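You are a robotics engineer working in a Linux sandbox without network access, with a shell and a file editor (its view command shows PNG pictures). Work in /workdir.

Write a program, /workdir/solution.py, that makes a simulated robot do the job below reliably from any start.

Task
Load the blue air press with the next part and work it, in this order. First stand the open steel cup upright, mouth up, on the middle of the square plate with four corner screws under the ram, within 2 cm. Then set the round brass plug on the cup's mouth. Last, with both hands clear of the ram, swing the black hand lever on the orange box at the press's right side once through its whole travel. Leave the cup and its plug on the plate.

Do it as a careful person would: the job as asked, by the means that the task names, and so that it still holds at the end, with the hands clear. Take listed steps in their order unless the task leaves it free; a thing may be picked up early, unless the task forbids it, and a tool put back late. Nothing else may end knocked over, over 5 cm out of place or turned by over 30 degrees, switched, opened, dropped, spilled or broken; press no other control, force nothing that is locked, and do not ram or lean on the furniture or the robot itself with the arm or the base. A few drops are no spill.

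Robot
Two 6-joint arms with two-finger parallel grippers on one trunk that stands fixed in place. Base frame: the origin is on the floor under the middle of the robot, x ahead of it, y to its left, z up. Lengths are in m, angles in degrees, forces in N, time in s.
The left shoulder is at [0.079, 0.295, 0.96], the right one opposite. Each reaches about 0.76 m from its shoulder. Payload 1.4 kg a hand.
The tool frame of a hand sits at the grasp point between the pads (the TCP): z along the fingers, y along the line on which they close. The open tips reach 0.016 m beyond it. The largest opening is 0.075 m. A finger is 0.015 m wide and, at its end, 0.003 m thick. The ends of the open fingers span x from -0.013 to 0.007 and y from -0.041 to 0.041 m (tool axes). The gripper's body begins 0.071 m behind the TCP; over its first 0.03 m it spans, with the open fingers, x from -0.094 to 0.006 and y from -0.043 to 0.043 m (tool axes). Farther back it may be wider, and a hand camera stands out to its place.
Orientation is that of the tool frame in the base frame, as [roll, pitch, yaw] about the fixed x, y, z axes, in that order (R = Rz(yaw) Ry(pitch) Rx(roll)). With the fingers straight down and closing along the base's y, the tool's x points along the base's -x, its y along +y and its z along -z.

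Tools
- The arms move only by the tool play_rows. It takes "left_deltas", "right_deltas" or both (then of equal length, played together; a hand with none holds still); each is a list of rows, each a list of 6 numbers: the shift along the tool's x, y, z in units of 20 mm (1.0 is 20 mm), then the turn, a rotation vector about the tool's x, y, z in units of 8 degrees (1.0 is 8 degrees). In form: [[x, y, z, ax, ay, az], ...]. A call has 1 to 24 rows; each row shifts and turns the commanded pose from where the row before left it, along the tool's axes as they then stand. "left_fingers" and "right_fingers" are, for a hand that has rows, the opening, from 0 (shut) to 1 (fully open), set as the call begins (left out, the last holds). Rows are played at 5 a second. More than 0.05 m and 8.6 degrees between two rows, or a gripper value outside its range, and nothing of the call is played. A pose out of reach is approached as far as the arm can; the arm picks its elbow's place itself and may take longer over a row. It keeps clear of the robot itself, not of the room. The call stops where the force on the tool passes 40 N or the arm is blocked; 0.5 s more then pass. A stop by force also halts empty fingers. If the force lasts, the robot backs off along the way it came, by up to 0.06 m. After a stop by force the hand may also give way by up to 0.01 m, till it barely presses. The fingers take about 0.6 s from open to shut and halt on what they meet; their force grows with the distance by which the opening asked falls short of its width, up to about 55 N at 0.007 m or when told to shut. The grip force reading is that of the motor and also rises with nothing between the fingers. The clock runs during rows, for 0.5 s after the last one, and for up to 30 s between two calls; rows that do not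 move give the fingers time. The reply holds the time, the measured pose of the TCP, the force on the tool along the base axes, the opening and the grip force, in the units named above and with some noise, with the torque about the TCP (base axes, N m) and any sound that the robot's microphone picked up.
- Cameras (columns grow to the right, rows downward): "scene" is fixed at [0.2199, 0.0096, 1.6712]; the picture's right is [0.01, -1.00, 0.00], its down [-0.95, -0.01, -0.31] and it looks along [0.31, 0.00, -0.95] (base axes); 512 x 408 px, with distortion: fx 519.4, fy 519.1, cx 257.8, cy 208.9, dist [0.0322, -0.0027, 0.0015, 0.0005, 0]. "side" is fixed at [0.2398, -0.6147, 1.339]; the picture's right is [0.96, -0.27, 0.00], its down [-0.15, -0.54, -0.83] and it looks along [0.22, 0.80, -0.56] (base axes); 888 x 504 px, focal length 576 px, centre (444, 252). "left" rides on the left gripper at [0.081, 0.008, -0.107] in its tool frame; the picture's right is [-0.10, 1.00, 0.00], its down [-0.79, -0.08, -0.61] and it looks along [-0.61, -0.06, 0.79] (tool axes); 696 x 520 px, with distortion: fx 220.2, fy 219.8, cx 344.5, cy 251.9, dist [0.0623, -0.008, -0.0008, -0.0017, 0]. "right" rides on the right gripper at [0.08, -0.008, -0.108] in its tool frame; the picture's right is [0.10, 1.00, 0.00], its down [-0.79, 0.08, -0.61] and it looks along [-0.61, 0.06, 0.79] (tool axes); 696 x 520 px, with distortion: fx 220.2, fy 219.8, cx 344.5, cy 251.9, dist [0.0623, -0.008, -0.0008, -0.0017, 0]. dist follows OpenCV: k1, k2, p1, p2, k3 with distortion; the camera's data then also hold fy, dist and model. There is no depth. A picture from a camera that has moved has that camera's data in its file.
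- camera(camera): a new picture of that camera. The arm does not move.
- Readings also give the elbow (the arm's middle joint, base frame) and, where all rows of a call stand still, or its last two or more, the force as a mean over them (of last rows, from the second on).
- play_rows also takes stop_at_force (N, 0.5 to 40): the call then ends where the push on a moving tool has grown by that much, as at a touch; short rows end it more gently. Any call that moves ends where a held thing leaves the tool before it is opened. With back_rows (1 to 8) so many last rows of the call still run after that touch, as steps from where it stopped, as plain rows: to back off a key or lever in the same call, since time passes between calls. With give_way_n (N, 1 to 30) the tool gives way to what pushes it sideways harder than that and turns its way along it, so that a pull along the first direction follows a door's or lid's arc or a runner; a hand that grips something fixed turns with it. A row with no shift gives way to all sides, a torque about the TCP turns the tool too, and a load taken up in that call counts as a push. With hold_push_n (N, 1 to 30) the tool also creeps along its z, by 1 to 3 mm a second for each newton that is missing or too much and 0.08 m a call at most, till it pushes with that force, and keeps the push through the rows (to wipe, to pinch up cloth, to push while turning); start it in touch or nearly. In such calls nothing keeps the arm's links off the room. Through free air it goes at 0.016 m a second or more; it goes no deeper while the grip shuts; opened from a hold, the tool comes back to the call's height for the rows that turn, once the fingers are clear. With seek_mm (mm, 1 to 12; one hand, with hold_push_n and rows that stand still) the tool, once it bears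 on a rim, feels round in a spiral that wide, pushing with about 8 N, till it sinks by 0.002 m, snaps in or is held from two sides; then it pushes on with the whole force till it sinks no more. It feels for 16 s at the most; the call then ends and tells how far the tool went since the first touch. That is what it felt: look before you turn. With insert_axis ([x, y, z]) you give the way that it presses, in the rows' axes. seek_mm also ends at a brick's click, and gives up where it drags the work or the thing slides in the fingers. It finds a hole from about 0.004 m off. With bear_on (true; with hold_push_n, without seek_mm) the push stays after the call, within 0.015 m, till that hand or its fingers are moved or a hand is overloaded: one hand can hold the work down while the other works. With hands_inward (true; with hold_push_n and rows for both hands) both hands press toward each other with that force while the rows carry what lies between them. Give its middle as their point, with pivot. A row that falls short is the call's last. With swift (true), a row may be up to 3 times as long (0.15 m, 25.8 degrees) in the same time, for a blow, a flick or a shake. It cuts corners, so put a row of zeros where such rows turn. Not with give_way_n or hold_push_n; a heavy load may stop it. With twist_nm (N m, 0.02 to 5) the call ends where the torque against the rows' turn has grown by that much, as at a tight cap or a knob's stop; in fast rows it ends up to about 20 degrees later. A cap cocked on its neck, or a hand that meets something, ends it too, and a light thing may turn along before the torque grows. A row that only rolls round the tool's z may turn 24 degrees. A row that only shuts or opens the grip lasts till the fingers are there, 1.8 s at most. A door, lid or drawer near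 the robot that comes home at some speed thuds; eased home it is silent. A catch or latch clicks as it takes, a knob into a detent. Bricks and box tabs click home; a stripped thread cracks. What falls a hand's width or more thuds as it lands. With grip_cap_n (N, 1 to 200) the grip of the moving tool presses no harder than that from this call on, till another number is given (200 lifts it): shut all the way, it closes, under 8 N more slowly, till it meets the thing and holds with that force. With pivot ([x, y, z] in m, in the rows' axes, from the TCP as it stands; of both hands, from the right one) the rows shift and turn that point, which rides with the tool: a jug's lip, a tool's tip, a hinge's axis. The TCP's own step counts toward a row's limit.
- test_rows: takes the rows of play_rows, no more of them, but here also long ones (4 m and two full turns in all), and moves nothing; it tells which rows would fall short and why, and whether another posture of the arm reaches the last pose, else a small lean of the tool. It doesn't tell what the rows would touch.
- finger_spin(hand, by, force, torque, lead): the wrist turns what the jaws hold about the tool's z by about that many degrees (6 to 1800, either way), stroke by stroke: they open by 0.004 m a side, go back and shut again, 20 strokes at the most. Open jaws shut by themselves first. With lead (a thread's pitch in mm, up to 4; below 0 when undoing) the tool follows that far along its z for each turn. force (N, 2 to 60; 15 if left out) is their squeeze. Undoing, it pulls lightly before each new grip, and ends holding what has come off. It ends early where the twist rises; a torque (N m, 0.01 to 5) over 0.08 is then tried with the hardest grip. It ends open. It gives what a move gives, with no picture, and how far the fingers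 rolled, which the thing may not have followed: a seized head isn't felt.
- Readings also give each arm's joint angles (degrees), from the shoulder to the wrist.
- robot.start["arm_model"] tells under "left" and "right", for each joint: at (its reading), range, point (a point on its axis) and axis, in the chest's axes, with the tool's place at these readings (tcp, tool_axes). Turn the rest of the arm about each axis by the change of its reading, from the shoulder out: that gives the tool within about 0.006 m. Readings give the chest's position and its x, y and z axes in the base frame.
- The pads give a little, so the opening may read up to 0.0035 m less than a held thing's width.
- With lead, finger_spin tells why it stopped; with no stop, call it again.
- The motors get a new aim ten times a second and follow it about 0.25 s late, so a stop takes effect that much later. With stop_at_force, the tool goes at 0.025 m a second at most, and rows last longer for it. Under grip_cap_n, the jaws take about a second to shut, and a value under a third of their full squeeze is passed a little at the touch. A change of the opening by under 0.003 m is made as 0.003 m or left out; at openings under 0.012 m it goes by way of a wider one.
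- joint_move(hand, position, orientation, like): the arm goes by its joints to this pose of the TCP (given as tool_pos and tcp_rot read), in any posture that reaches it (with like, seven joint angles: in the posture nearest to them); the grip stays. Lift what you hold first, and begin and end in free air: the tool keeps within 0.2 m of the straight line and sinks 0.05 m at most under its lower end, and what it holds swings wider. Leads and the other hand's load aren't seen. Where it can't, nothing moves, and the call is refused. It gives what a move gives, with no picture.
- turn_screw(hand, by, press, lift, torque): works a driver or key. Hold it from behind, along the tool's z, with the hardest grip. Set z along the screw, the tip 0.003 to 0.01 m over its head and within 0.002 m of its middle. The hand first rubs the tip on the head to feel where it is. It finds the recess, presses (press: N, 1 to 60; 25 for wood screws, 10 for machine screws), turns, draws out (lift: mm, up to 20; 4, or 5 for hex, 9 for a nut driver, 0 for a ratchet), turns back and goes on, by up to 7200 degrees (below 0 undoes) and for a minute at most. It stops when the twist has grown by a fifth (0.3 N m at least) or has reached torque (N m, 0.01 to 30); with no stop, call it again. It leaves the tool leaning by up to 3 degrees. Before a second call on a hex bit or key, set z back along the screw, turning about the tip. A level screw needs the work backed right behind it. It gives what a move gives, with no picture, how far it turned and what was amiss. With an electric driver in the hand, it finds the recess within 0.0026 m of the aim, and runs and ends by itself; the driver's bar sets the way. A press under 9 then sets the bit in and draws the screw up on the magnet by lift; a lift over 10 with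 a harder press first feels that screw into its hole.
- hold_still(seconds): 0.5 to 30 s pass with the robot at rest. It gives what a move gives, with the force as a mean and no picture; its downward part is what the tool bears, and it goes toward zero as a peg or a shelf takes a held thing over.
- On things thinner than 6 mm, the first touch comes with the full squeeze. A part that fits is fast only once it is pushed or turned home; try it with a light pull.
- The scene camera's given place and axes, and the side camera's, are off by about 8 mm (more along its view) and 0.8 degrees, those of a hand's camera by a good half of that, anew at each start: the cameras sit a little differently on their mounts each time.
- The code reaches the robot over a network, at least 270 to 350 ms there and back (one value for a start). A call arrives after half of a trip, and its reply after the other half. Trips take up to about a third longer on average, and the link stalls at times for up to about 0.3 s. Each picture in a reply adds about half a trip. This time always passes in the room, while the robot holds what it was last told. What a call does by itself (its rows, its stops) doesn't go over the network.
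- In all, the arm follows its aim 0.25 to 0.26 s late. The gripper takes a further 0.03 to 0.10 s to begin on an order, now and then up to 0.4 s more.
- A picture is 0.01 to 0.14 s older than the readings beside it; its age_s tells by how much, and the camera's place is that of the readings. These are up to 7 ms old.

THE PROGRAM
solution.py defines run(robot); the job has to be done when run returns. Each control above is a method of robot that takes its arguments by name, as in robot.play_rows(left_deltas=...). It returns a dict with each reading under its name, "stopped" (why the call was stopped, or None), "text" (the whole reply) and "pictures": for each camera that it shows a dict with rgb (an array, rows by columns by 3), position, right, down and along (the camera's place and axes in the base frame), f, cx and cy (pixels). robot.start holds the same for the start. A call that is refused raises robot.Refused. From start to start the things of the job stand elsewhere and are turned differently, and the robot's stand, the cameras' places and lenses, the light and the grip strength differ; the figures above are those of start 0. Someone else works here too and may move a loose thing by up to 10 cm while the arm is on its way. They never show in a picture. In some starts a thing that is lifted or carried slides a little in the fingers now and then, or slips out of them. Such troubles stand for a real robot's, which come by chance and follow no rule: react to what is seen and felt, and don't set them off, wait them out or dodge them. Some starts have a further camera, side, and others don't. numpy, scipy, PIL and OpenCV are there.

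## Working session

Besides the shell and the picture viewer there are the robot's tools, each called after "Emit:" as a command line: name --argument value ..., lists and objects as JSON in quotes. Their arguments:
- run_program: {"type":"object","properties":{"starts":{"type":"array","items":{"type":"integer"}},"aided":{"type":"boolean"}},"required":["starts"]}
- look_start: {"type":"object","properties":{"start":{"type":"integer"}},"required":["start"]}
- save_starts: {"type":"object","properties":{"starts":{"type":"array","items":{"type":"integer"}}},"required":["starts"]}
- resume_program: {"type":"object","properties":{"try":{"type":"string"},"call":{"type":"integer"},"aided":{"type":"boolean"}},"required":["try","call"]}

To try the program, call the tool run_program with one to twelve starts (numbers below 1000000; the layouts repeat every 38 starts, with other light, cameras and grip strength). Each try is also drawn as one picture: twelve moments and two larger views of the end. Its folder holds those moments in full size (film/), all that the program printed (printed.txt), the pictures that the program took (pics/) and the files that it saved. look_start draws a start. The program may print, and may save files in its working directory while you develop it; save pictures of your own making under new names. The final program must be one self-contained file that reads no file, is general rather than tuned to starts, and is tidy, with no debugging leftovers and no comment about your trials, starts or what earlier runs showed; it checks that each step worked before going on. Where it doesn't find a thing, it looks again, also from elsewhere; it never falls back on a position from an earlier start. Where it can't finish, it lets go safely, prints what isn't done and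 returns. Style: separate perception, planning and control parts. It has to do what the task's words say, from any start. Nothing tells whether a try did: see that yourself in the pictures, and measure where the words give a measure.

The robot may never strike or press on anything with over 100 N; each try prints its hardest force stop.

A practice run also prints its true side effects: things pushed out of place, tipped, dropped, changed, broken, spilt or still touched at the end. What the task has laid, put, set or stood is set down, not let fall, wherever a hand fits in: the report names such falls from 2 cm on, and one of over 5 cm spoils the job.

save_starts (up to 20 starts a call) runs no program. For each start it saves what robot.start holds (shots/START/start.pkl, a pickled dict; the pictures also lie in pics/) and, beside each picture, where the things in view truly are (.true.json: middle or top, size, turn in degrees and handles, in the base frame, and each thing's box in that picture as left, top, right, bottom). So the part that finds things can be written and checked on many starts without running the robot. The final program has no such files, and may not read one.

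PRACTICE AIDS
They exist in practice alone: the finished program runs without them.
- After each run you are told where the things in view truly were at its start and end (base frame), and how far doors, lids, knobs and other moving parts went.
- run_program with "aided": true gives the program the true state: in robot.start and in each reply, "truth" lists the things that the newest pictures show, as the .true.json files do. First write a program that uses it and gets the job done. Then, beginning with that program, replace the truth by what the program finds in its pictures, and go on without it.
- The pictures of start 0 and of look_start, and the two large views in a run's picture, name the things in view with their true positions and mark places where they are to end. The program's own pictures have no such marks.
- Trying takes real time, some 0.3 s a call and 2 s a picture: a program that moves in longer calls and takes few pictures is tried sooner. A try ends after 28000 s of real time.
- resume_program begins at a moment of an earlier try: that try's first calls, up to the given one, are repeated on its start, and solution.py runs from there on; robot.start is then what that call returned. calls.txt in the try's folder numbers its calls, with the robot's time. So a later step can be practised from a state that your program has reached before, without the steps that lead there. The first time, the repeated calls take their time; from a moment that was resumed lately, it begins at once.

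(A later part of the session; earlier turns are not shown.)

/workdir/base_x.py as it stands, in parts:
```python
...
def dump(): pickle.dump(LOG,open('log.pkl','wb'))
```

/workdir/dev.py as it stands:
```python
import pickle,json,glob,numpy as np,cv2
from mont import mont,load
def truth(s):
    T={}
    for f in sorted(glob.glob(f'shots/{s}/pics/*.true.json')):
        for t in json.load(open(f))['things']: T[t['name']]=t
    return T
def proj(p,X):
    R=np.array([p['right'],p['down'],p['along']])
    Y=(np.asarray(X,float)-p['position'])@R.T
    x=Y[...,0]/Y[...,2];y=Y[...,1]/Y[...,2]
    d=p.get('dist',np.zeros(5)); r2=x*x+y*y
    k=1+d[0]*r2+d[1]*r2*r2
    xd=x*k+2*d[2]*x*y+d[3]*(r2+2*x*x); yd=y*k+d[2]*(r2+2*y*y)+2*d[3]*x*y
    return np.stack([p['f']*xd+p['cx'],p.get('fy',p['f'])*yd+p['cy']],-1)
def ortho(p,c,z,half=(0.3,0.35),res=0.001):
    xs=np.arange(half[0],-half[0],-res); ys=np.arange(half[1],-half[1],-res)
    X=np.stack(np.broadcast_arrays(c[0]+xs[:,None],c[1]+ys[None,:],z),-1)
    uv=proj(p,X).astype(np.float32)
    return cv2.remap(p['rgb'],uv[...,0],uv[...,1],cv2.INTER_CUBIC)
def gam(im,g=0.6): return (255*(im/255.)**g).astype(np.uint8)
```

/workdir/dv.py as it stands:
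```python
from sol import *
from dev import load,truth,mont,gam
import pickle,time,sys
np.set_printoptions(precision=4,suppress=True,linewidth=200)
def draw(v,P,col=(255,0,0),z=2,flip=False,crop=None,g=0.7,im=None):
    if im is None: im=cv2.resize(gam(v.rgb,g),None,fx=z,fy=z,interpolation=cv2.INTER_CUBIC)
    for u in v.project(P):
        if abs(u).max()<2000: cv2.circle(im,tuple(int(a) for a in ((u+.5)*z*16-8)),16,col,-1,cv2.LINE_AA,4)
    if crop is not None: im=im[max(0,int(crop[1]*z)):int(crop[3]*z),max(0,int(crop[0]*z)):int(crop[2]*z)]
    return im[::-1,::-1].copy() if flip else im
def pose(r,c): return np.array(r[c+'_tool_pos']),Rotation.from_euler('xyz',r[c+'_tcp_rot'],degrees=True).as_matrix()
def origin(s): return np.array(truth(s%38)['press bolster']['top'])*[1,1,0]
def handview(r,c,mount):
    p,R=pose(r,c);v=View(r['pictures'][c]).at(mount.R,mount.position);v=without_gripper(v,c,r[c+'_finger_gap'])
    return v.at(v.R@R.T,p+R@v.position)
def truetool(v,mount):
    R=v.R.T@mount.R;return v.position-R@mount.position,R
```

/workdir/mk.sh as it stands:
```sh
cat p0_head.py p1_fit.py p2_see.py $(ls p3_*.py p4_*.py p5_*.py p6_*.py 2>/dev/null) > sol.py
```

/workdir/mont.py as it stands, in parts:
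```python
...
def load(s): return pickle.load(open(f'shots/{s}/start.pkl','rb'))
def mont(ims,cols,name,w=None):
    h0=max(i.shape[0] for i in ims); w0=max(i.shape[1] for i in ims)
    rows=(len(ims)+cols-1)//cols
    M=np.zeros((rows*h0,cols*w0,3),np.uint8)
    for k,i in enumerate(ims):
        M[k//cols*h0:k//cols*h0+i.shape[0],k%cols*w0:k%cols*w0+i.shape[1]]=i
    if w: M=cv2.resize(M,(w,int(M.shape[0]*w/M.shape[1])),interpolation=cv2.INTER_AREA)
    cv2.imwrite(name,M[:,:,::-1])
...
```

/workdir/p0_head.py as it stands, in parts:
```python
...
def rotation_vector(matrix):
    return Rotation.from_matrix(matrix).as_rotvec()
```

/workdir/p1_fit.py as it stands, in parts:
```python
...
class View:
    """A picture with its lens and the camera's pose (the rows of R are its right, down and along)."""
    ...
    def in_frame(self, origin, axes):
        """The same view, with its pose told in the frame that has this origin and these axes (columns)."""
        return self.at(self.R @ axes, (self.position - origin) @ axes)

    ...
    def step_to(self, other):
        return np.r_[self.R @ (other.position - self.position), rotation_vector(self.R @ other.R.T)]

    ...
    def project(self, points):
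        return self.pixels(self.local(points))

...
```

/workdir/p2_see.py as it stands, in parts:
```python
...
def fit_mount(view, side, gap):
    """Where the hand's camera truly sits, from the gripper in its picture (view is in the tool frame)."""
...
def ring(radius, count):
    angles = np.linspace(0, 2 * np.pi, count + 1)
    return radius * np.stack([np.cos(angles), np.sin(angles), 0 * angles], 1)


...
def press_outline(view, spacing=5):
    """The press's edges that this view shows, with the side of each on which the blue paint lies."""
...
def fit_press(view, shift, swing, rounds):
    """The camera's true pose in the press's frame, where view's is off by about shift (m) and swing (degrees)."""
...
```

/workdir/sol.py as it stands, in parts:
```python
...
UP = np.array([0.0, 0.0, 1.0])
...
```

View /workdir/v/a.png

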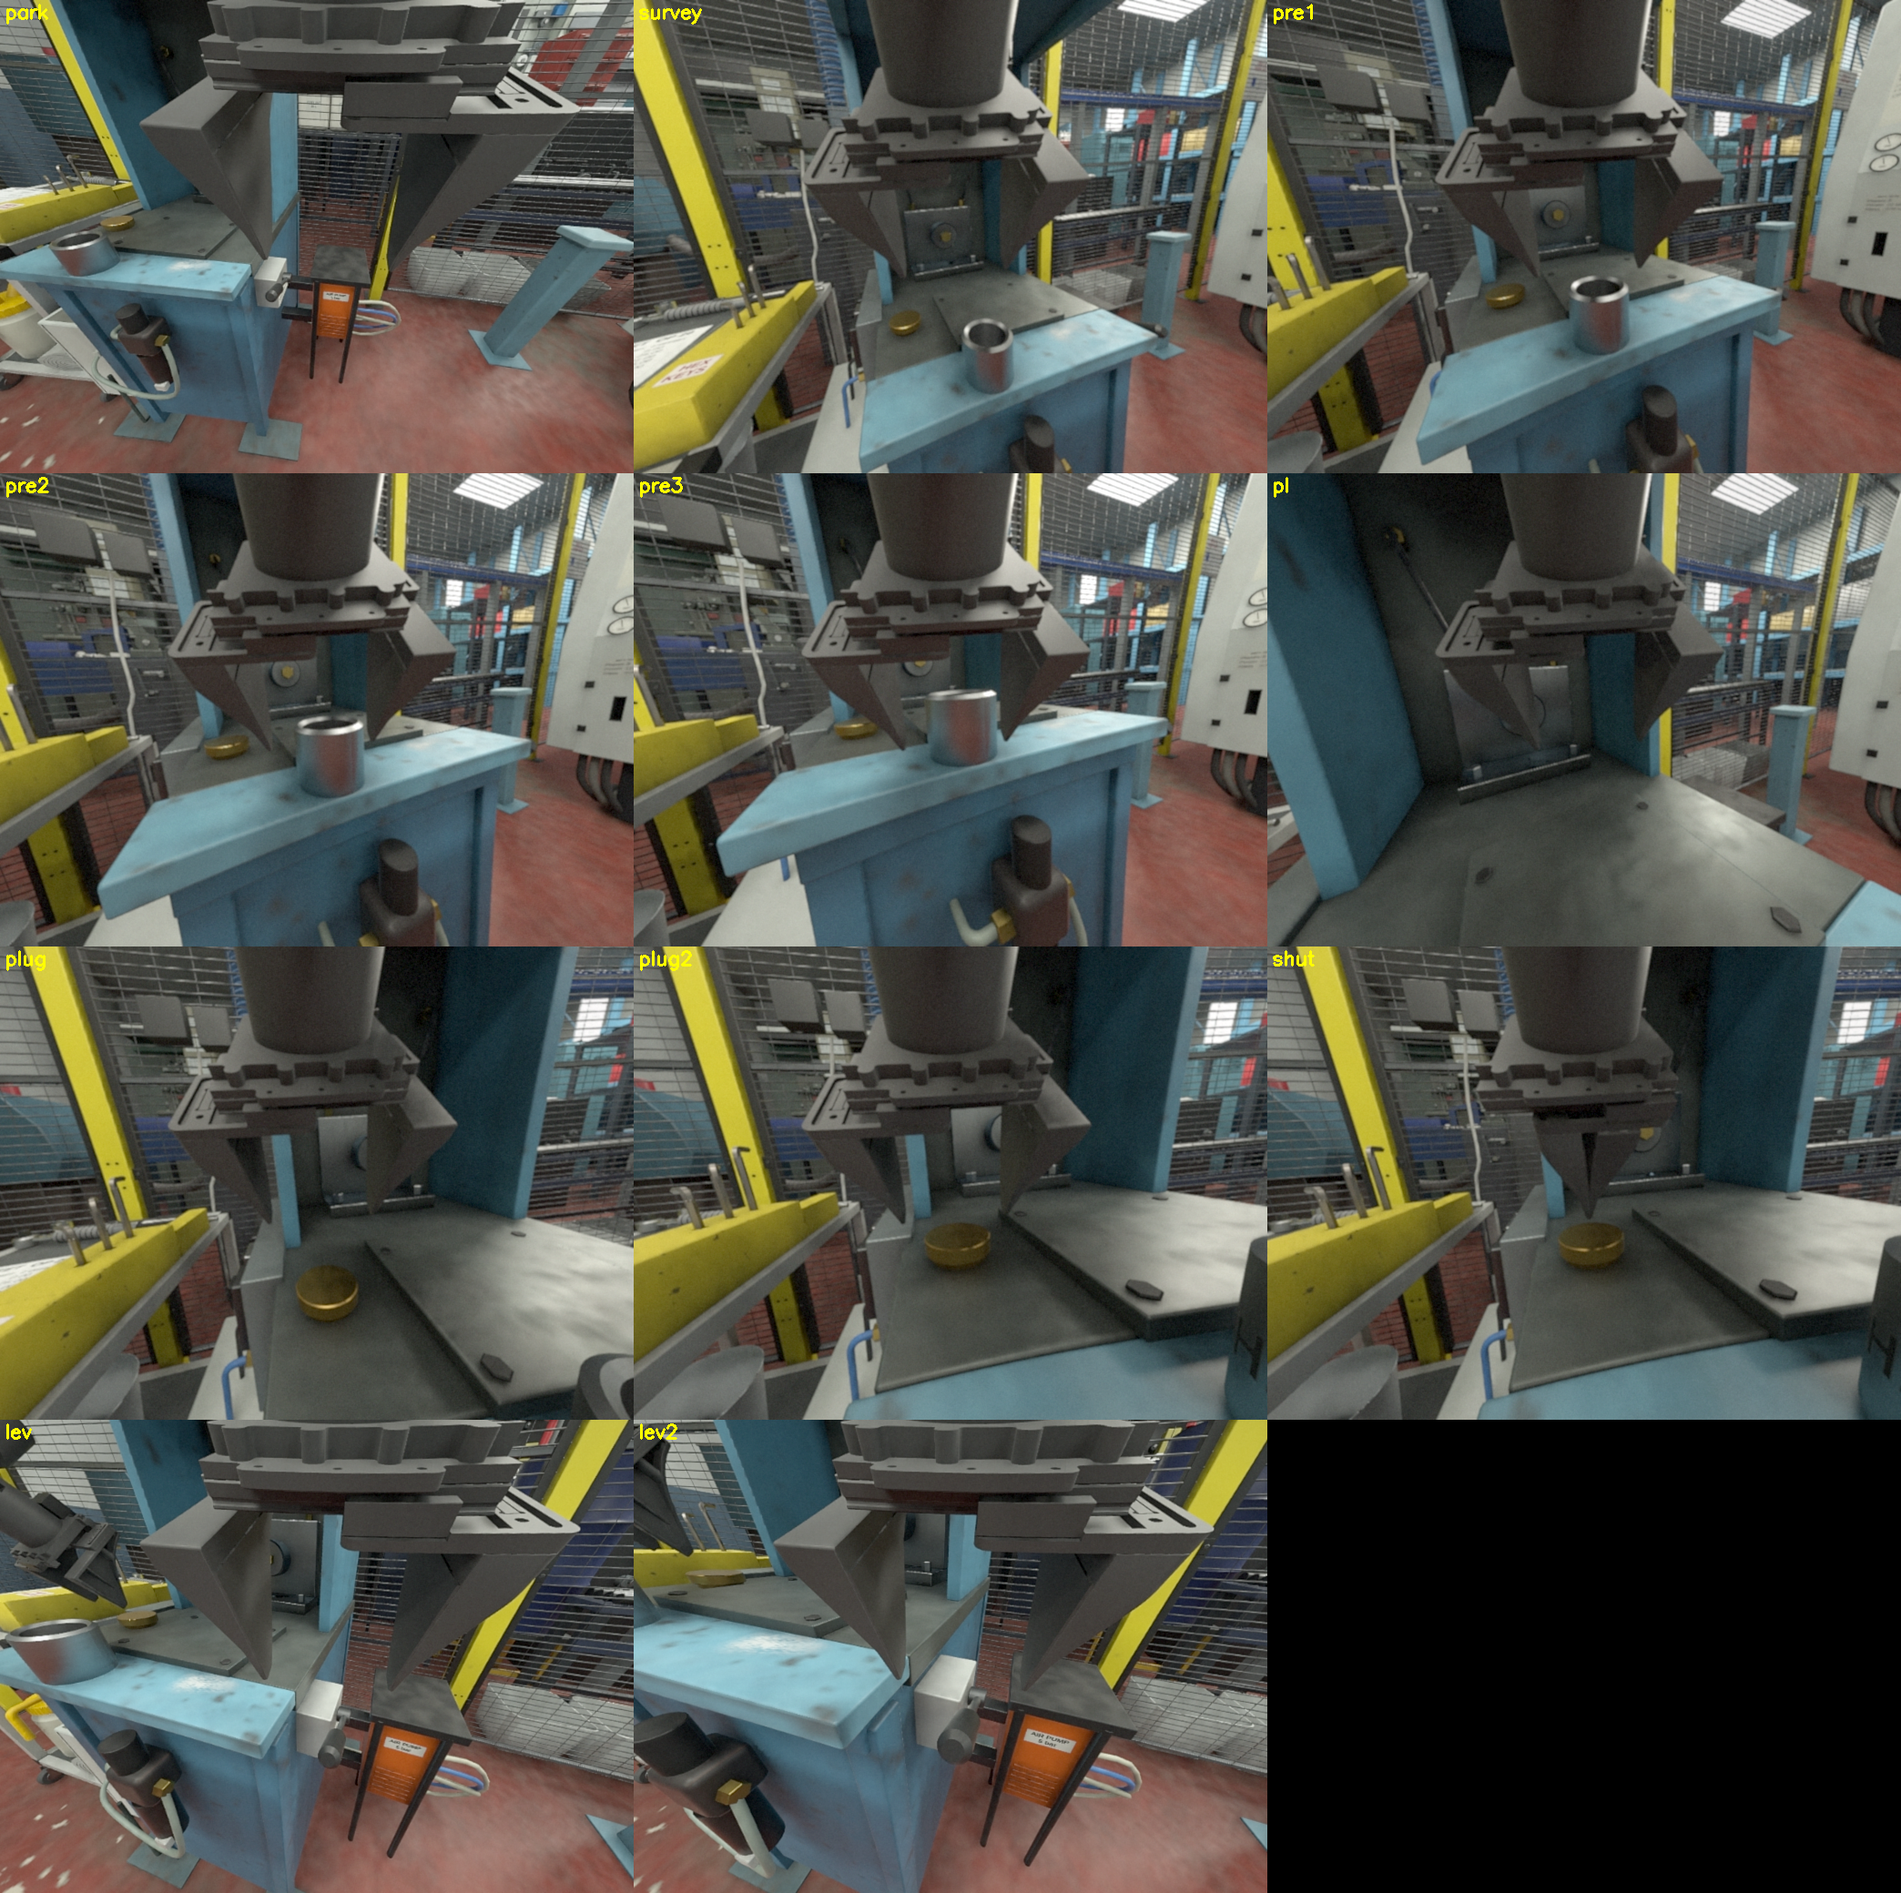

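```bash
cd /workdir && sh mk.sh && cat > t2.py <<'E'
from dv import *
L=pickle.load(open('runs/003_start0/log.pkl','rb'))
o=origin(0);M={}
ims=[]
for tag,c,r in L:
    if c not in('left','right'): continue
    p,R=pose(r,c);t0=time.time()
    v0=View(r['pictures'][c]).in_frame(p,R)
    m,sh=fit_mount(v0,c,r[c+'_finger_gap']);t1=time.time()
    M.setdefault(c,m)
    v=handview(r,c,M[c]).in_frame(o,np.eye(3))
    f,s2=fit_press(v,0.012,3,4)
    tp,tR=truetool(f,M[c])
    print(tag,c,'mount',(v0.step_to(m)*1000).round(1),round(sh,2),'| tool err',((tp+o-p)*1000).round(1),np.degrees(rotation_vector(tR@R.T)).round(1),round(s2,2),'t %.1f %.1f'%(t1-t0,time.time()-t1))
    ims.append(draw(f,press_outline(f).points,z=1,flip=True))
mont(ims,3,'v/a.png')
E
python t2.py
```

```text
Traceback (most recent call last):
  File "/workdir/t2.py", line 7, in <module>
    p,R=pose(r,c);t0=time.time()
        ~~~~^^^^^
  File "/workdir/dv.py", line 11, in pose
    def pose(r,c): return np.array(r[c+'_tool_pos']),Rotation.from_euler('xyz',r[c+'_tcp_rot'],degrees=True).as_matrix()
                                   ~^^^^^^^^^^^^^^^
KeyError: 'right_tool_pos'
```

View /workdir/v/a.png

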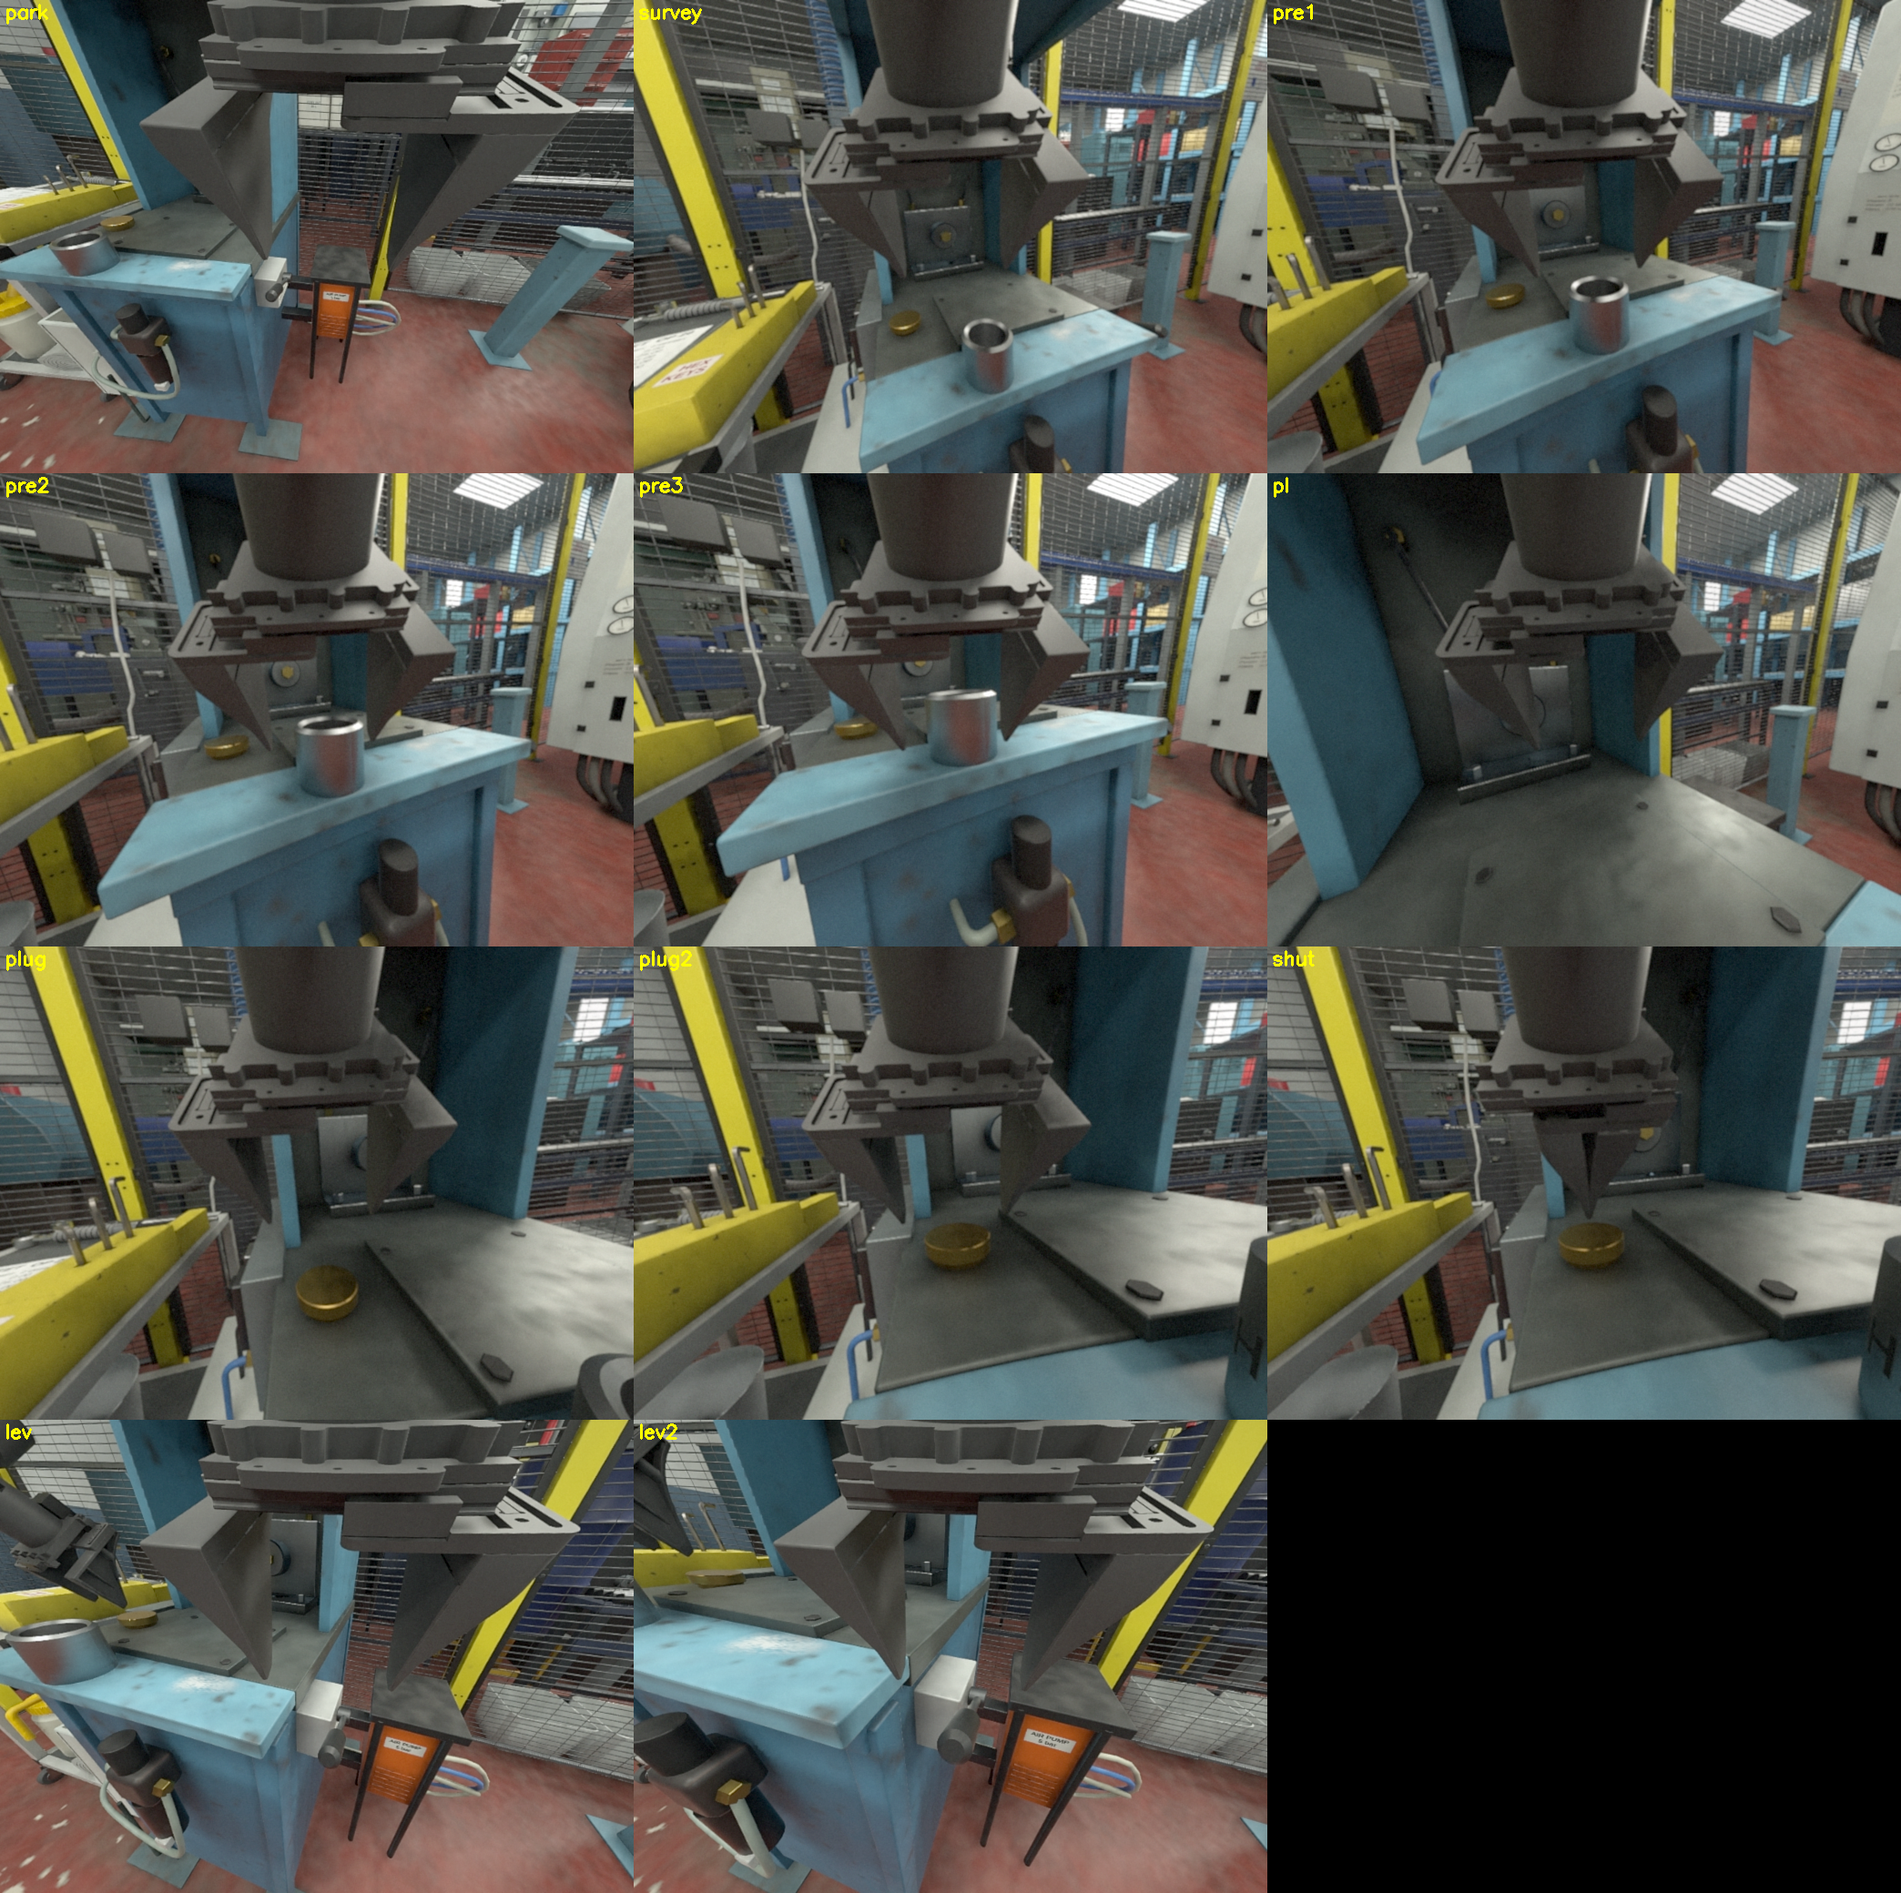

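```bash
cd /workdir && python -c "
import pickle
L=pickle.load(open('runs/003_start0/log.pkl','rb'))
print(L[2][2].keys()); print({k:v for k,v in L[2][2]['pictures']['left'].items() if k!='rgb'})
"; cat runs/003_start0/printed.txt | cut -c1-220 | head -90; cat runs/003_start0/calls.txt | head -12
```

```text
dict_keys(['stopped', 'text', 'taken', 'truth', 'pictures'])
{'position': array([0.2557, 0.2466, 1.0206]), 'right': array([0.3513, 0.9339, 0.0672]), 'down': array([ 0.1066, -0.1112,  0.9881]), 'along': array([ 0.9302, -0.34  , -0.1387]), 'f': 220.2, 'cx': 344.5, 'cy': 251.9, 'fy': 219.8, 'dist': array([ 0.0623, -0.008 , -0.0008, -0.0017,  0.    ]), 'model': 'radial', 'age_s': 0.017}
<class 'list'>
zero t 1.1 cmd [0.3345 0.2123 0.9971] err mm [0.  0.2 0. ] rot [0. 0. 0.] F [ 0.7  0.3 -0.9] gap 0.0751 0.1 None []
time: 1.1
left_tool_pos: [0.3345, 0.2125, 0.9971]
left_tcp_rot: [-179.9, 0.8, 179.9]
left_ft_force: [0.7, 0.3, -0.9]
left_mean force: [0.07, 0.03, -0.3]
left_wrist_torque: [0.01, 0.0, 0.0]
left_finger_gap: 0.0751
left_grasp_force: 0.1
left_joint angles: [15.4, 12.1, 0.0, 87.1, 80.0, 90.1, 15.3]
left_elbow: [0.1331, 0.2801, 1.2179]
right_tool_pos: [0.2654, -0.0574, 0.9966]
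right_tcp_rot: [179.7, -0.2, -179.8]
right_ft_force: [0.5, 0.1, 0.4]
right_mean force: [-0.03, 0.18, 0.05]
right_wrist_torque: [0.0, 0.01, 0.01]
right_finger_gap: 0.0751
right_grasp_force: 0.0
right_joint angles: [44.0, 16.9, 0.0, 81.4, 81.7, 89.6, 43.9]
right_elbow: [0.1298, -0.233, 1.2132]
left joints allow a turn about the tool's z of: [140.0, -100.0]
chest position: [0.0, -0.0, 0.9599]
chest axes: [[1.0, 0.0, 0.0], [0.0, 1.0, 0.0], [0.0, 0.0, 1.0]]
zero t 2.3 cmd [0.3345 0.2123 0.9971] err mm [0.  0.2 0. ] rot [0. 0. 0.] F [-0.3 -1.  -0.1] gap 0.0751 0.0 None []
zero t 3.5 cmd [0.3345 0.2123 0.9971] err mm [0.  0.2 0. ] rot [0. 0. 0.] F [-0.2  0.2 -0.9] gap 0.0751 0.0 None []
park t 6.5 cmd [ 0.28 -0.33  1.  ] err mm [ 1.4  0.4 -0.7] rot [-0.2  0.4 -0.2] F [1.2 0.6 1.3] gap 0.0751 0.0 None []
survey t 9.9 cmd [0.38 0.2  1.  ] err mm [0.9 0.7 0.4] rot [0.2 0.6 0.8] F [ 3.  -1.1  1.3] gap 0.0751 0.1 None []
zero t 12.6 cmd [0.38 0.2  1.  ] err mm [0.8 0.7 0.3] rot [0.2 0.7 0.8] F [ 2.8 -1.2  1. ] gap 0.0751 0.0 None []
pre1 t 14.4 cmd [0.4015 0.167  0.91  ] err mm [0.7 1.9 3.9] rot [-0.2 -0.2  0.3] F [-0.1  0.2  2.1] gap 0.0751 0.1 None []
pre2 t 16.2 cmd [0.4201 0.1598 0.86  ] err mm [1.  0.2 5.2] rot [-0.3 -0.4  0.1] F [0.2 1.  2.3] gap 0.0751 0.0 None []
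pre3 t 18.1 cmd [0.4201 0.1598 0.83  ] err mm [1.6 0.2 4.7] rot [-0.3 -0.3  0.1] F [-0.8  0.6  1.8] gap 0.0751 0.1 None []
lat+ t 20.2 cmd [0.4208 0.1616 0.83  ] err mm [ 0.6 -0.   3.9] rot [-0.2 -0.1  0.3] F [-1.5  0.   2.3] gap 0.0751 0.0 None []
lat+ t 21.5 cmd [0.4215 0.1635 0.83  ] err mm [-0.  -1.3  3.8] rot [-0.2 -0.1  0.3] F [ 0.3 -0.4  1.2] gap 0.0751 0.1 None []
lat+ t 22.7 cmd [0.4223 0.1654 0.83  ] err mm [-0.1 -1.3  3.9] rot [-0.2 -0.1  0.6] F [-0.4 -0.2  2.4] gap 0.0751 0.0 None []
lat+ t 23.9 cmd [0.423  0.1672 0.83  ] err mm [ 0.4 -1.2  3.1] rot [-0.3 -0.2  0.4] F [-0.1 -1.2  1.8] gap 0.0751 0.1 None []
lat- t 25.2 cmd [0.4223 0.1654 0.83  ] err mm [ 0.7 -0.3  3. ] rot [-0.3 -0.2  0.3] F [-0.4  0.7  1.4] gap 0.0751 0.1 None []
lat- t 26.4 cmd [0.4215 0.1635 0.83  ] err mm [0.8 0.2 2.9] rot [-0.3 -0.2  0.1] F [1.1 0.5 2.5] gap 0.0751 0.1 None []
lat- t 27.6 cmd [0.4208 0.1616 0.83  ] err mm [1.  1.1 2.9] rot [-0.3 -0.2 -0. ] F [0.8 0.8 1.7] gap 0.0751 0.0 None []
lat- t 28.9 cmd [0.4201 0.1598 0.83  ] err mm [0.8 0.5 2.9] rot [-0.2 -0.1 -0.2] F [1.1 0.2 2. ] gap 0.0751 0.1 None []
lat- t 30.1 cmd [0.4194 0.1579 0.83  ] err mm [0.7 0.6 2.3] rot [-0.2 -0.1 -0.2] F [0.3 1.1 2. ] gap 0.0751 0.1 None []
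lat- t 31.3 cmd [0.4186 0.156  0.83  ] err mm [1.  1.6 2.6] rot [-0.2 -0.1 -0.2] F [ 1.5 -0.5  1.9] gap 0.0751 0.1 None []
up t 32.5 cmd [0.4186 0.156  0.833 ] err mm [ 0.6  0.6 -0.3] rot [-0.2 -0.1 -0.2] F [ 0.3  0.  -0.6] gap 0.0751 0.1 None []
up t 33.8 cmd [0.4186 0.156  0.836 ] err mm [-1.4  0.7 -4.2] rot [ 0.   0.4 -0.2] F [ 1.5  0.9 -2.1] gap 0.0751 0.1 None []
up t 35.1 cmd [0.4186 0.156  0.839 ] err mm [-2.3  1.3 -5.7] rot [ 0.1  0.6 -0.2] F [ 1.1  1.2 -2.4] gap 0.0751 0.2 None []
up t 36.3 cmd [0.4186 0.156  0.842 ] err mm [-2.2  1.5 -5.3] rot [ 0.1  0.6 -0.2] F [ 0.   0.9 -3.1] gap 0.0751 0.1 None []
dn t 37.5 cmd [0.4186 0.156  0.839 ] err mm [-2.   1.4 -2.3] rot [ 0.   0.5 -0.2] F [ 0.8  0.9 -0.8] gap 0.0751 0.0 None []
dn t 38.8 cmd [0.4186 0.156  0.836 ] err mm [0.3 0.2 1.9] rot [-0.2 -0.1 -0.2] F [-0.1  0.8  1.9] gap 0.0751 0.0 None []
dn t 40.0 cmd [0.4186 0.156  0.833 ] err mm [ 1.1 -0.2  3.8] rot [-0.3 -0.4 -0.2] F [0.6 1.8 2.1] gap 0.0751 0.2 None []
dn t 41.2 cmd [0.4186 0.156  0.83  ] err mm [ 0.8 -0.2  3.3] rot [-0.3 -0.3 -0.2] F [-0.3  0.6  3.1] gap 0.0751 0.1 None []
up t 43.0 cmd [0.4201 0.1598 0.92  ] err mm [-1.6 -0.2 -4.9] rot [0.1 0.6 0.1] F [-0.6 -0.4 -2.9] gap 0.0751 0.0 None []
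pl t 45.7 cmd [0.61  0.055 0.945] err mm [0.6 0.4 4.8] rot [-0.5 -0.6  0.1] F [-8.   4.1 -2.3] gap 0.0751 0.1 None []
plug t 49.1 cmd [0.5902 0.2433 0.921 ] err mm [-1.5 -0.6 -7.2] rot [ 0.2  0.9 -0. ] F [ 5.3 -1.5  0.7] gap 0.0751 0.0 None []
plug2 t 51.2 cmd [0.5902 0.2433 0.851 ] err mm [-0.2  0.1  6.5] rot [ 0.  -0.5 -0. ] F [-0.6 -1.3  1.5] gap 0.0751 0.0 None []
shut t 54.4 cmd [0.5902 0.2433 0.851 ] err mm [-0.3  0.3  6.3] rot [ 0.  -0.5  0.1] F [-1.1  1.   0.6] gap 0.0 38.1 None []
open t 57.1 cmd [0.5902 0.2433 0.851 ] err mm [-0.4  0.3  6.2] rot [ 0.  -0.5  0.1] F [-1.1  0.6  0.9] gap 0.0744 0.0 None []
time: 57.1
left_tool_pos: [0.5898, 0.2436, 0.8572]
left_tcp_rot: [179.9, 45.5, 173.9]
left_ft_force: [-1.1, 0.6, 0.9]
left_mean force: [-1.25, -0.22, 1.32]
left_wrist_torque: [0.03, -0.03, 0.01]
left_finger_gap: 0.0744
left_grasp_force: 0.0
left_joint angles: [6.1, 34.8, 0.0, 97.3, 2.4, 90.1, 0.0]
left_elbow: [0.2299, 0.2819, 1.1771]
right_tool_pos: [0.2805, -0.3296, 0.999]
right_tcp_rot: [-179.9, 19.6, 179.9]
right_ft_force: [0.7, 0.5, 0.8]
right_mean force: [1.05, 0.01, 0.81]
right_wrist_torque: [-0.03, 0.01, -0.04]
right_finger_gap: 0.0751
right_grasp_force: 0.0
right_joint angles: [-8.0, -19.2, 0.0, 115.9, 63.8, 87.5, -7.5]
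right_elbow: [-0.006, -0.291, 1.2091]
left joints allow a turn about the tool's z of: [120.0, -120.0]
chest position: [0.0, -0.0, 0.9599]
chest axes: [[1.0, 0.0, 0.0], [0.0, 1.0, 0.0], [0.0, 0.0, 1.0]]
lev t 59.7 cmd [ 0.431 -0.22   0.891] err mm [-2.6  0.   1.1] rot [0.1 0.2 0. ] F [-4.7 -2.  -1.9] gap 0.0751 0.1 None []
lev2 t 62.0 cmd [ 0.481 -0.22   0.811] err mm [-3.3  0.1  1.5] rot [-0.4  0.3 -0.2] F [-3.7  0.4  1.6] gap 0.0751 0.1 None []
1 1.1 s play_rows
2 2.3 s play_rows
3 3.5 s play_rows
4 6.5 s play_rows
5 6.8 s camera
6 7.3 s camera
7 9.9 s play_rows
8 10.2 s camera
9 10.7 s camera
10 11.2 s camera
11 12.6 s play_rows
12 14.4 s play_rows
```

```bash
cd /workdir && cat >> dv.py <<'E'
def nominal(s,c):
    st=load(s);return View(st['pictures'][c]).in_frame(*pose(st,c))
def withpose(r,c,s,gap=0.075):
    p,R=truetool(View(r['pictures'][c]),nominal(s,c))
    r=dict(r);r[c+'_tool_pos']=p;r[c+'_tcp_rot']=Rotation.from_matrix(R).as_euler('xyz',degrees=True);r.setdefault(c+'_finger_gap',gap);return r
E
sed -i "s/    p,R=pose(r,c);t0/    r=withpose(r,c,0,0 if tag=='shut' else 0.075);p,R=pose(r,c);t0/" t2.py && python t2.py
```

```text
park right mount [ 3.1 -3.  17.6  1.9  6.6 -4.5] 0.83 | tool err [-0.4 -0.4  3.3] [-0.7 -2.1  0.6] 0.75 t 0.4 0.7
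survey left mount [ 0.   6.5 -7.4  1.3  4.6  6.8] 0.86 | tool err [-0.6  6.4 -9.8] [1.4 4.2 1.9] 0.73 t 0.4 0.6
pre1 left mount [ 0.   6.5 -7.4  2.   4.3  6.2] 0.81 | tool err [  1.7  10.  -10.4] [1.3 4.4 1.6] 0.7 t 0.4 0.7
pre2 left mount [ 0.   6.5 -7.4  2.3  4.4  7.4] 0.82 | tool err [  1.9   9.7 -10.3] [1.3 4.6 1.6] 0.69 t 0.4 0.8
pre3 left mount [-0.1  6.6 -7.4  2.6  5.2  6.4] 0.81 | tool err [  1.9   9.6 -10.7] [1.4 4.5 1.6] 0.65 t 0.4 0.7
pl left mount [ 0.1  6.4 -7.4  1.   3.6  7.1] 0.79 | tool err [  1.   11.1 -12.9] [1.6 4.4 1.7] 0.65 t 0.4 0.6
plug left mount [-0.2  6.5 -7.1  0.2  6.2  5.5] 0.77 | tool err [ -4.1   3.1 -10.8] [0.5 4.6 1.8] 0.58 t 0.4 0.7
plug2 left mount [-0.   6.6 -7.3  2.2  4.8  6.9] 0.82 | tool err [ -1.7   2.2 -11.8] [0.4 4.4 1.5] 0.64 t 0.4 0.8
shut left mount [ 0.   6.4 -6.6 -3.2  7.5  6.1] 0.54 | tool err [ -1.8   2.1 -11.7] [0.4 4.4 1.5] 0.64 t 0.4 0.8
lev right mount [ 3.  -3.  17.5  1.9  7.6 -5.6] 0.87 | tool err [-1.2  0.7  3.4] [-0.1 -2.3  0.5] 0.73 t 0.4 0.8
lev2 right mount [ 3.1 -3.  17.5  2.1  7.  -5. ] 0.87 | tool err [-1.6  2.3  3.8] [-0.3 -2.2  0.6] 0.73 t 0.4 0.8
```

View /workdir/v/a.png

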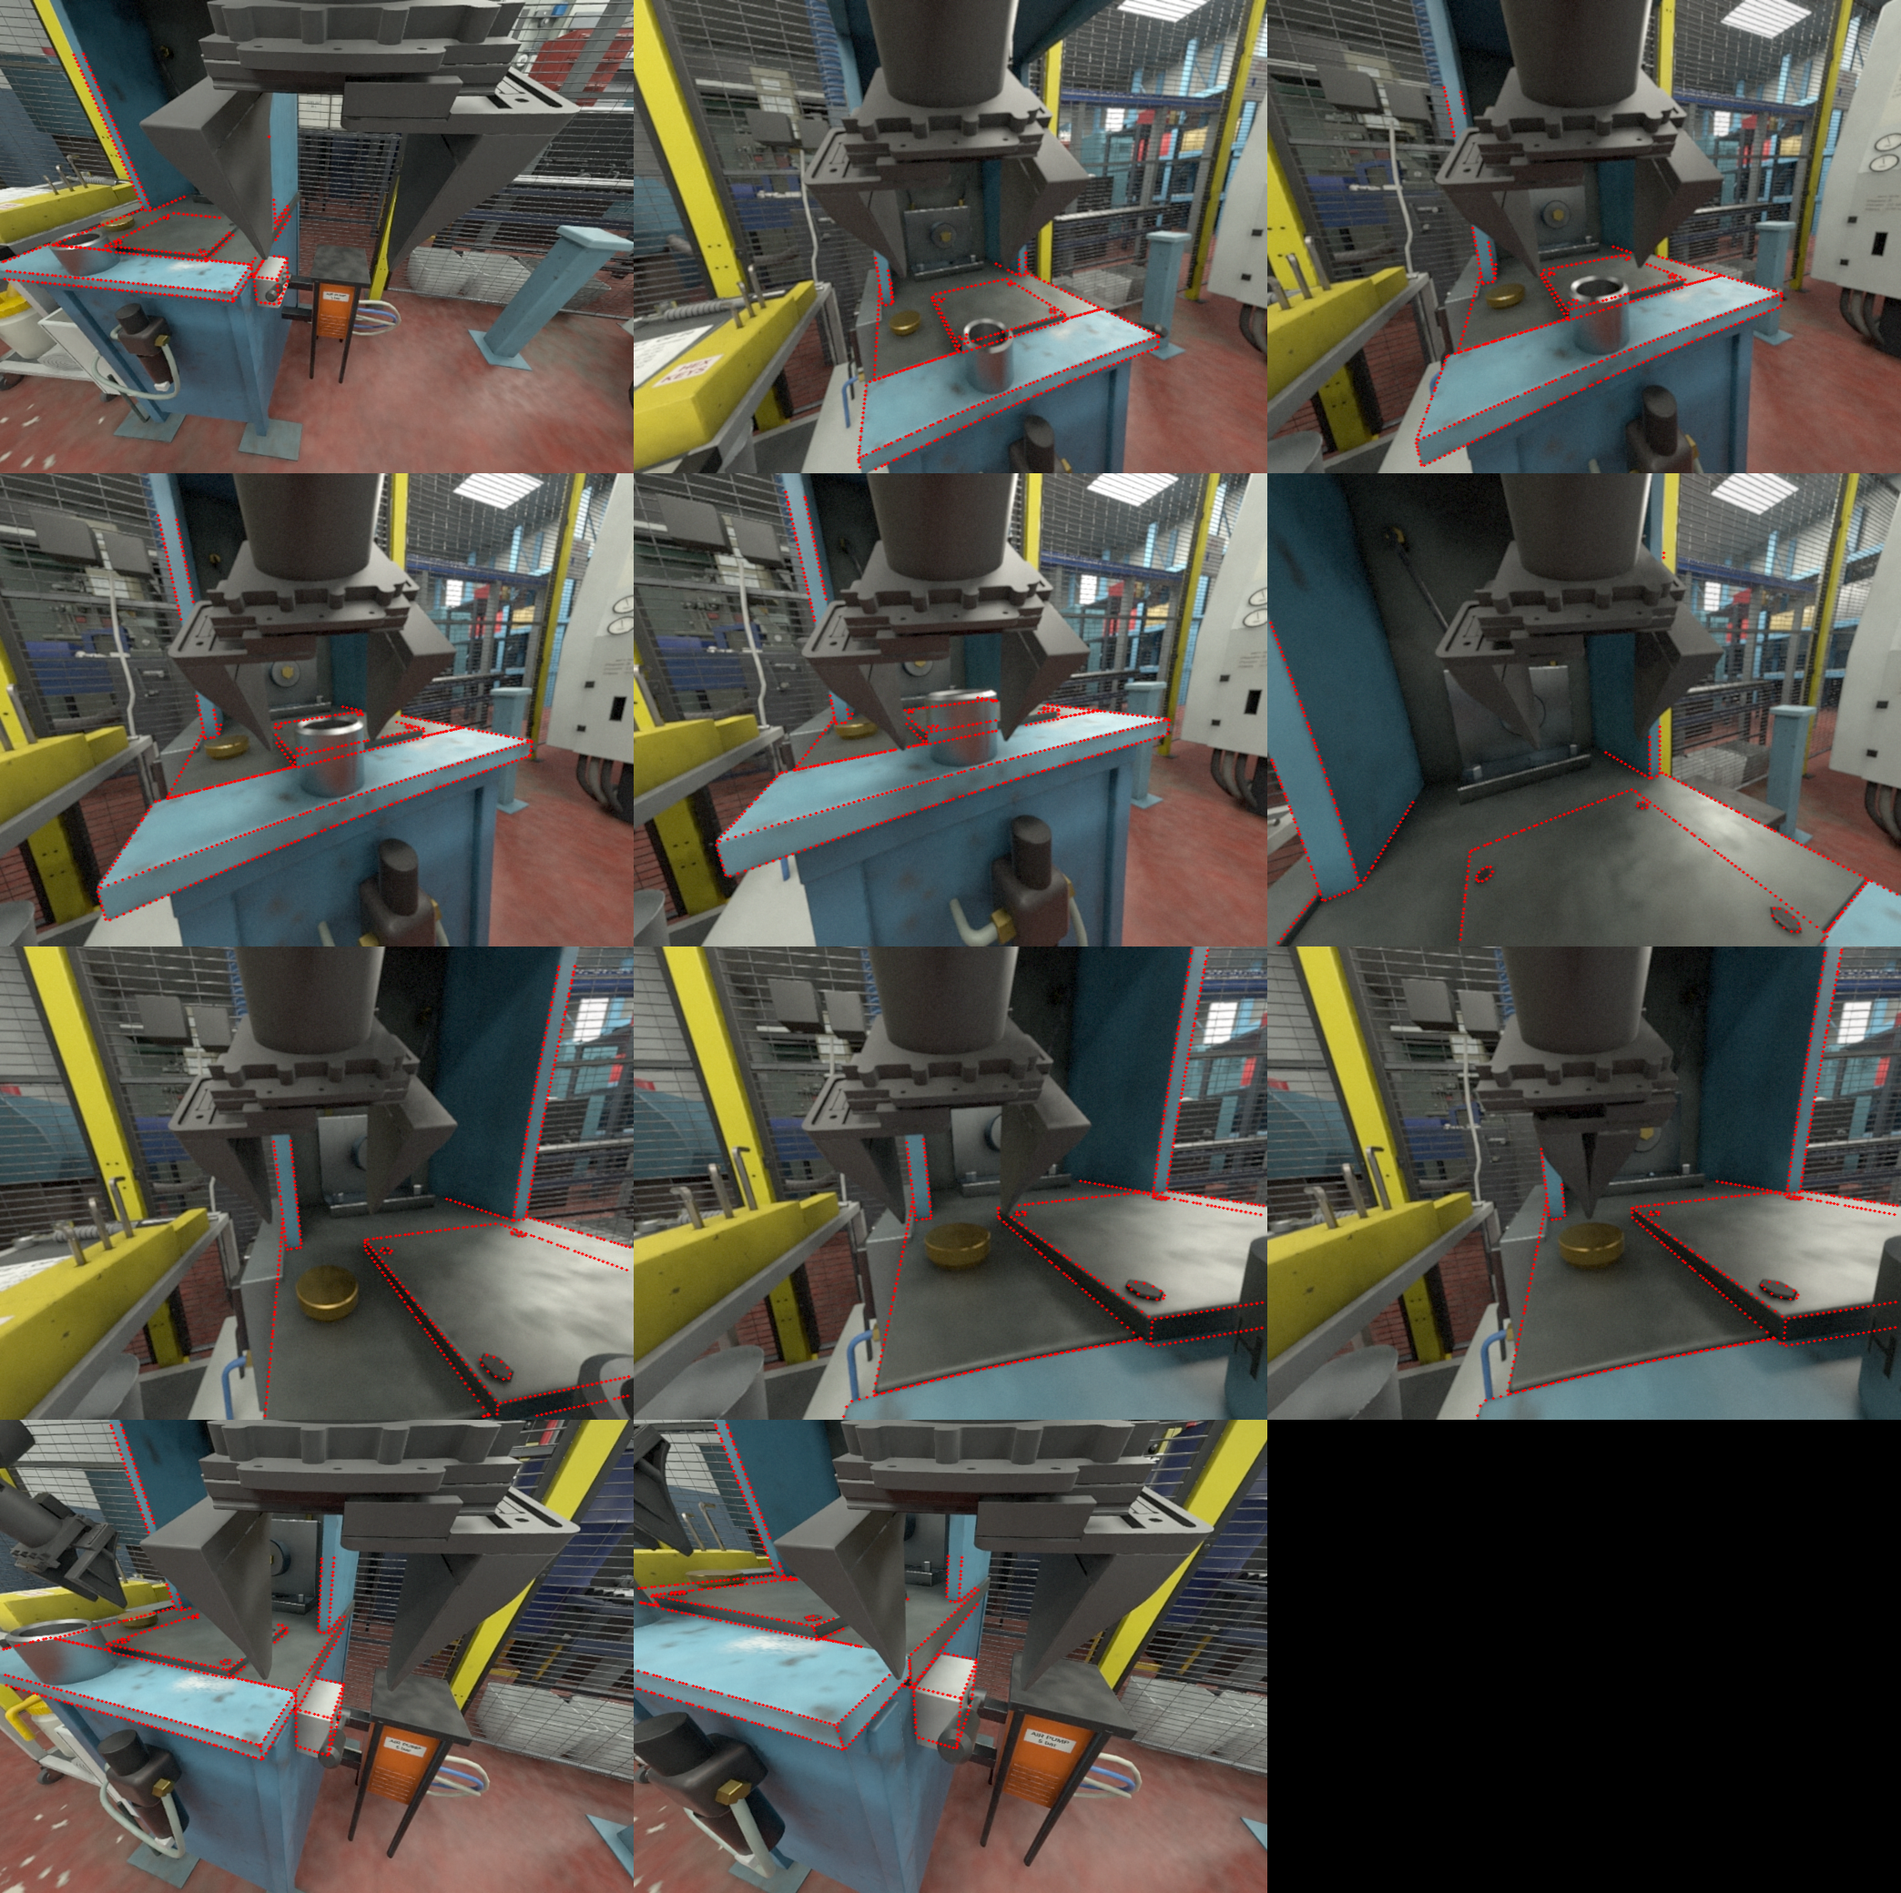

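```bash
cd /workdir && cat > t3.py <<'E'
from dv import *
L=pickle.load(open('runs/003_start0/log.pkl','rb'))
o=origin(0);M={};V={}
for tag,c,r in L:
    if c not in('left','right'): continue
    r=withpose(r,c,0,0 if tag=='shut' else 0.075);p,R=pose(r,c)
    if c not in M: M[c]=fit_mount(View(r['pictures'][c]).in_frame(p,R),c,0.075)[0]
    V[tag]=fit_press(handview(r,c,M[c]).in_frame(o,np.eye(3)),0.012,3,4)[0]
pickle.dump((M,V),open('v/views0.pkl','wb'))
E
python t3.py; cat > t4.py <<'E'
from dv import *
M,V=pickle.load(open('v/views0.pkl','rb'))
o=origin(0);cup=np.array([0.476,0.138,0.78])-o;plug=np.array([0.63,0.239,0.78])-o
def zoom(v,c,P,half=45,z=7):
    u=v.project(c);x0,y0=(u-half).round().astype(int);cr=(x0,y0,x0+2*half,y0+2*half)
    return draw(v,P,z=z,flip=True,crop=cr,g=0.6)
ims=[]
for t in ['pre1','pre2','pre3']:
    P=np.concatenate([cup+ring(0.035,12),cup+ring(0.035,12)+UP*0.06,cup+ring(0.025,12)+UP*0.06]);ims.append(zoom(V[t],cup+UP*0.03,P,50,6))
for t in ['pre3','plug','plug2']:
    P=np.concatenate([plug+ring(0.025,12),plug+ring(0.031,12)+UP*0.008,plug+ring(0.031,12)+UP*0.022]);ims.append(zoom(V[t],plug+UP*0.01,P,50,6))
mont(ims,3,'v/a.png')
E
python t4.py
```

```text
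(no output)
```

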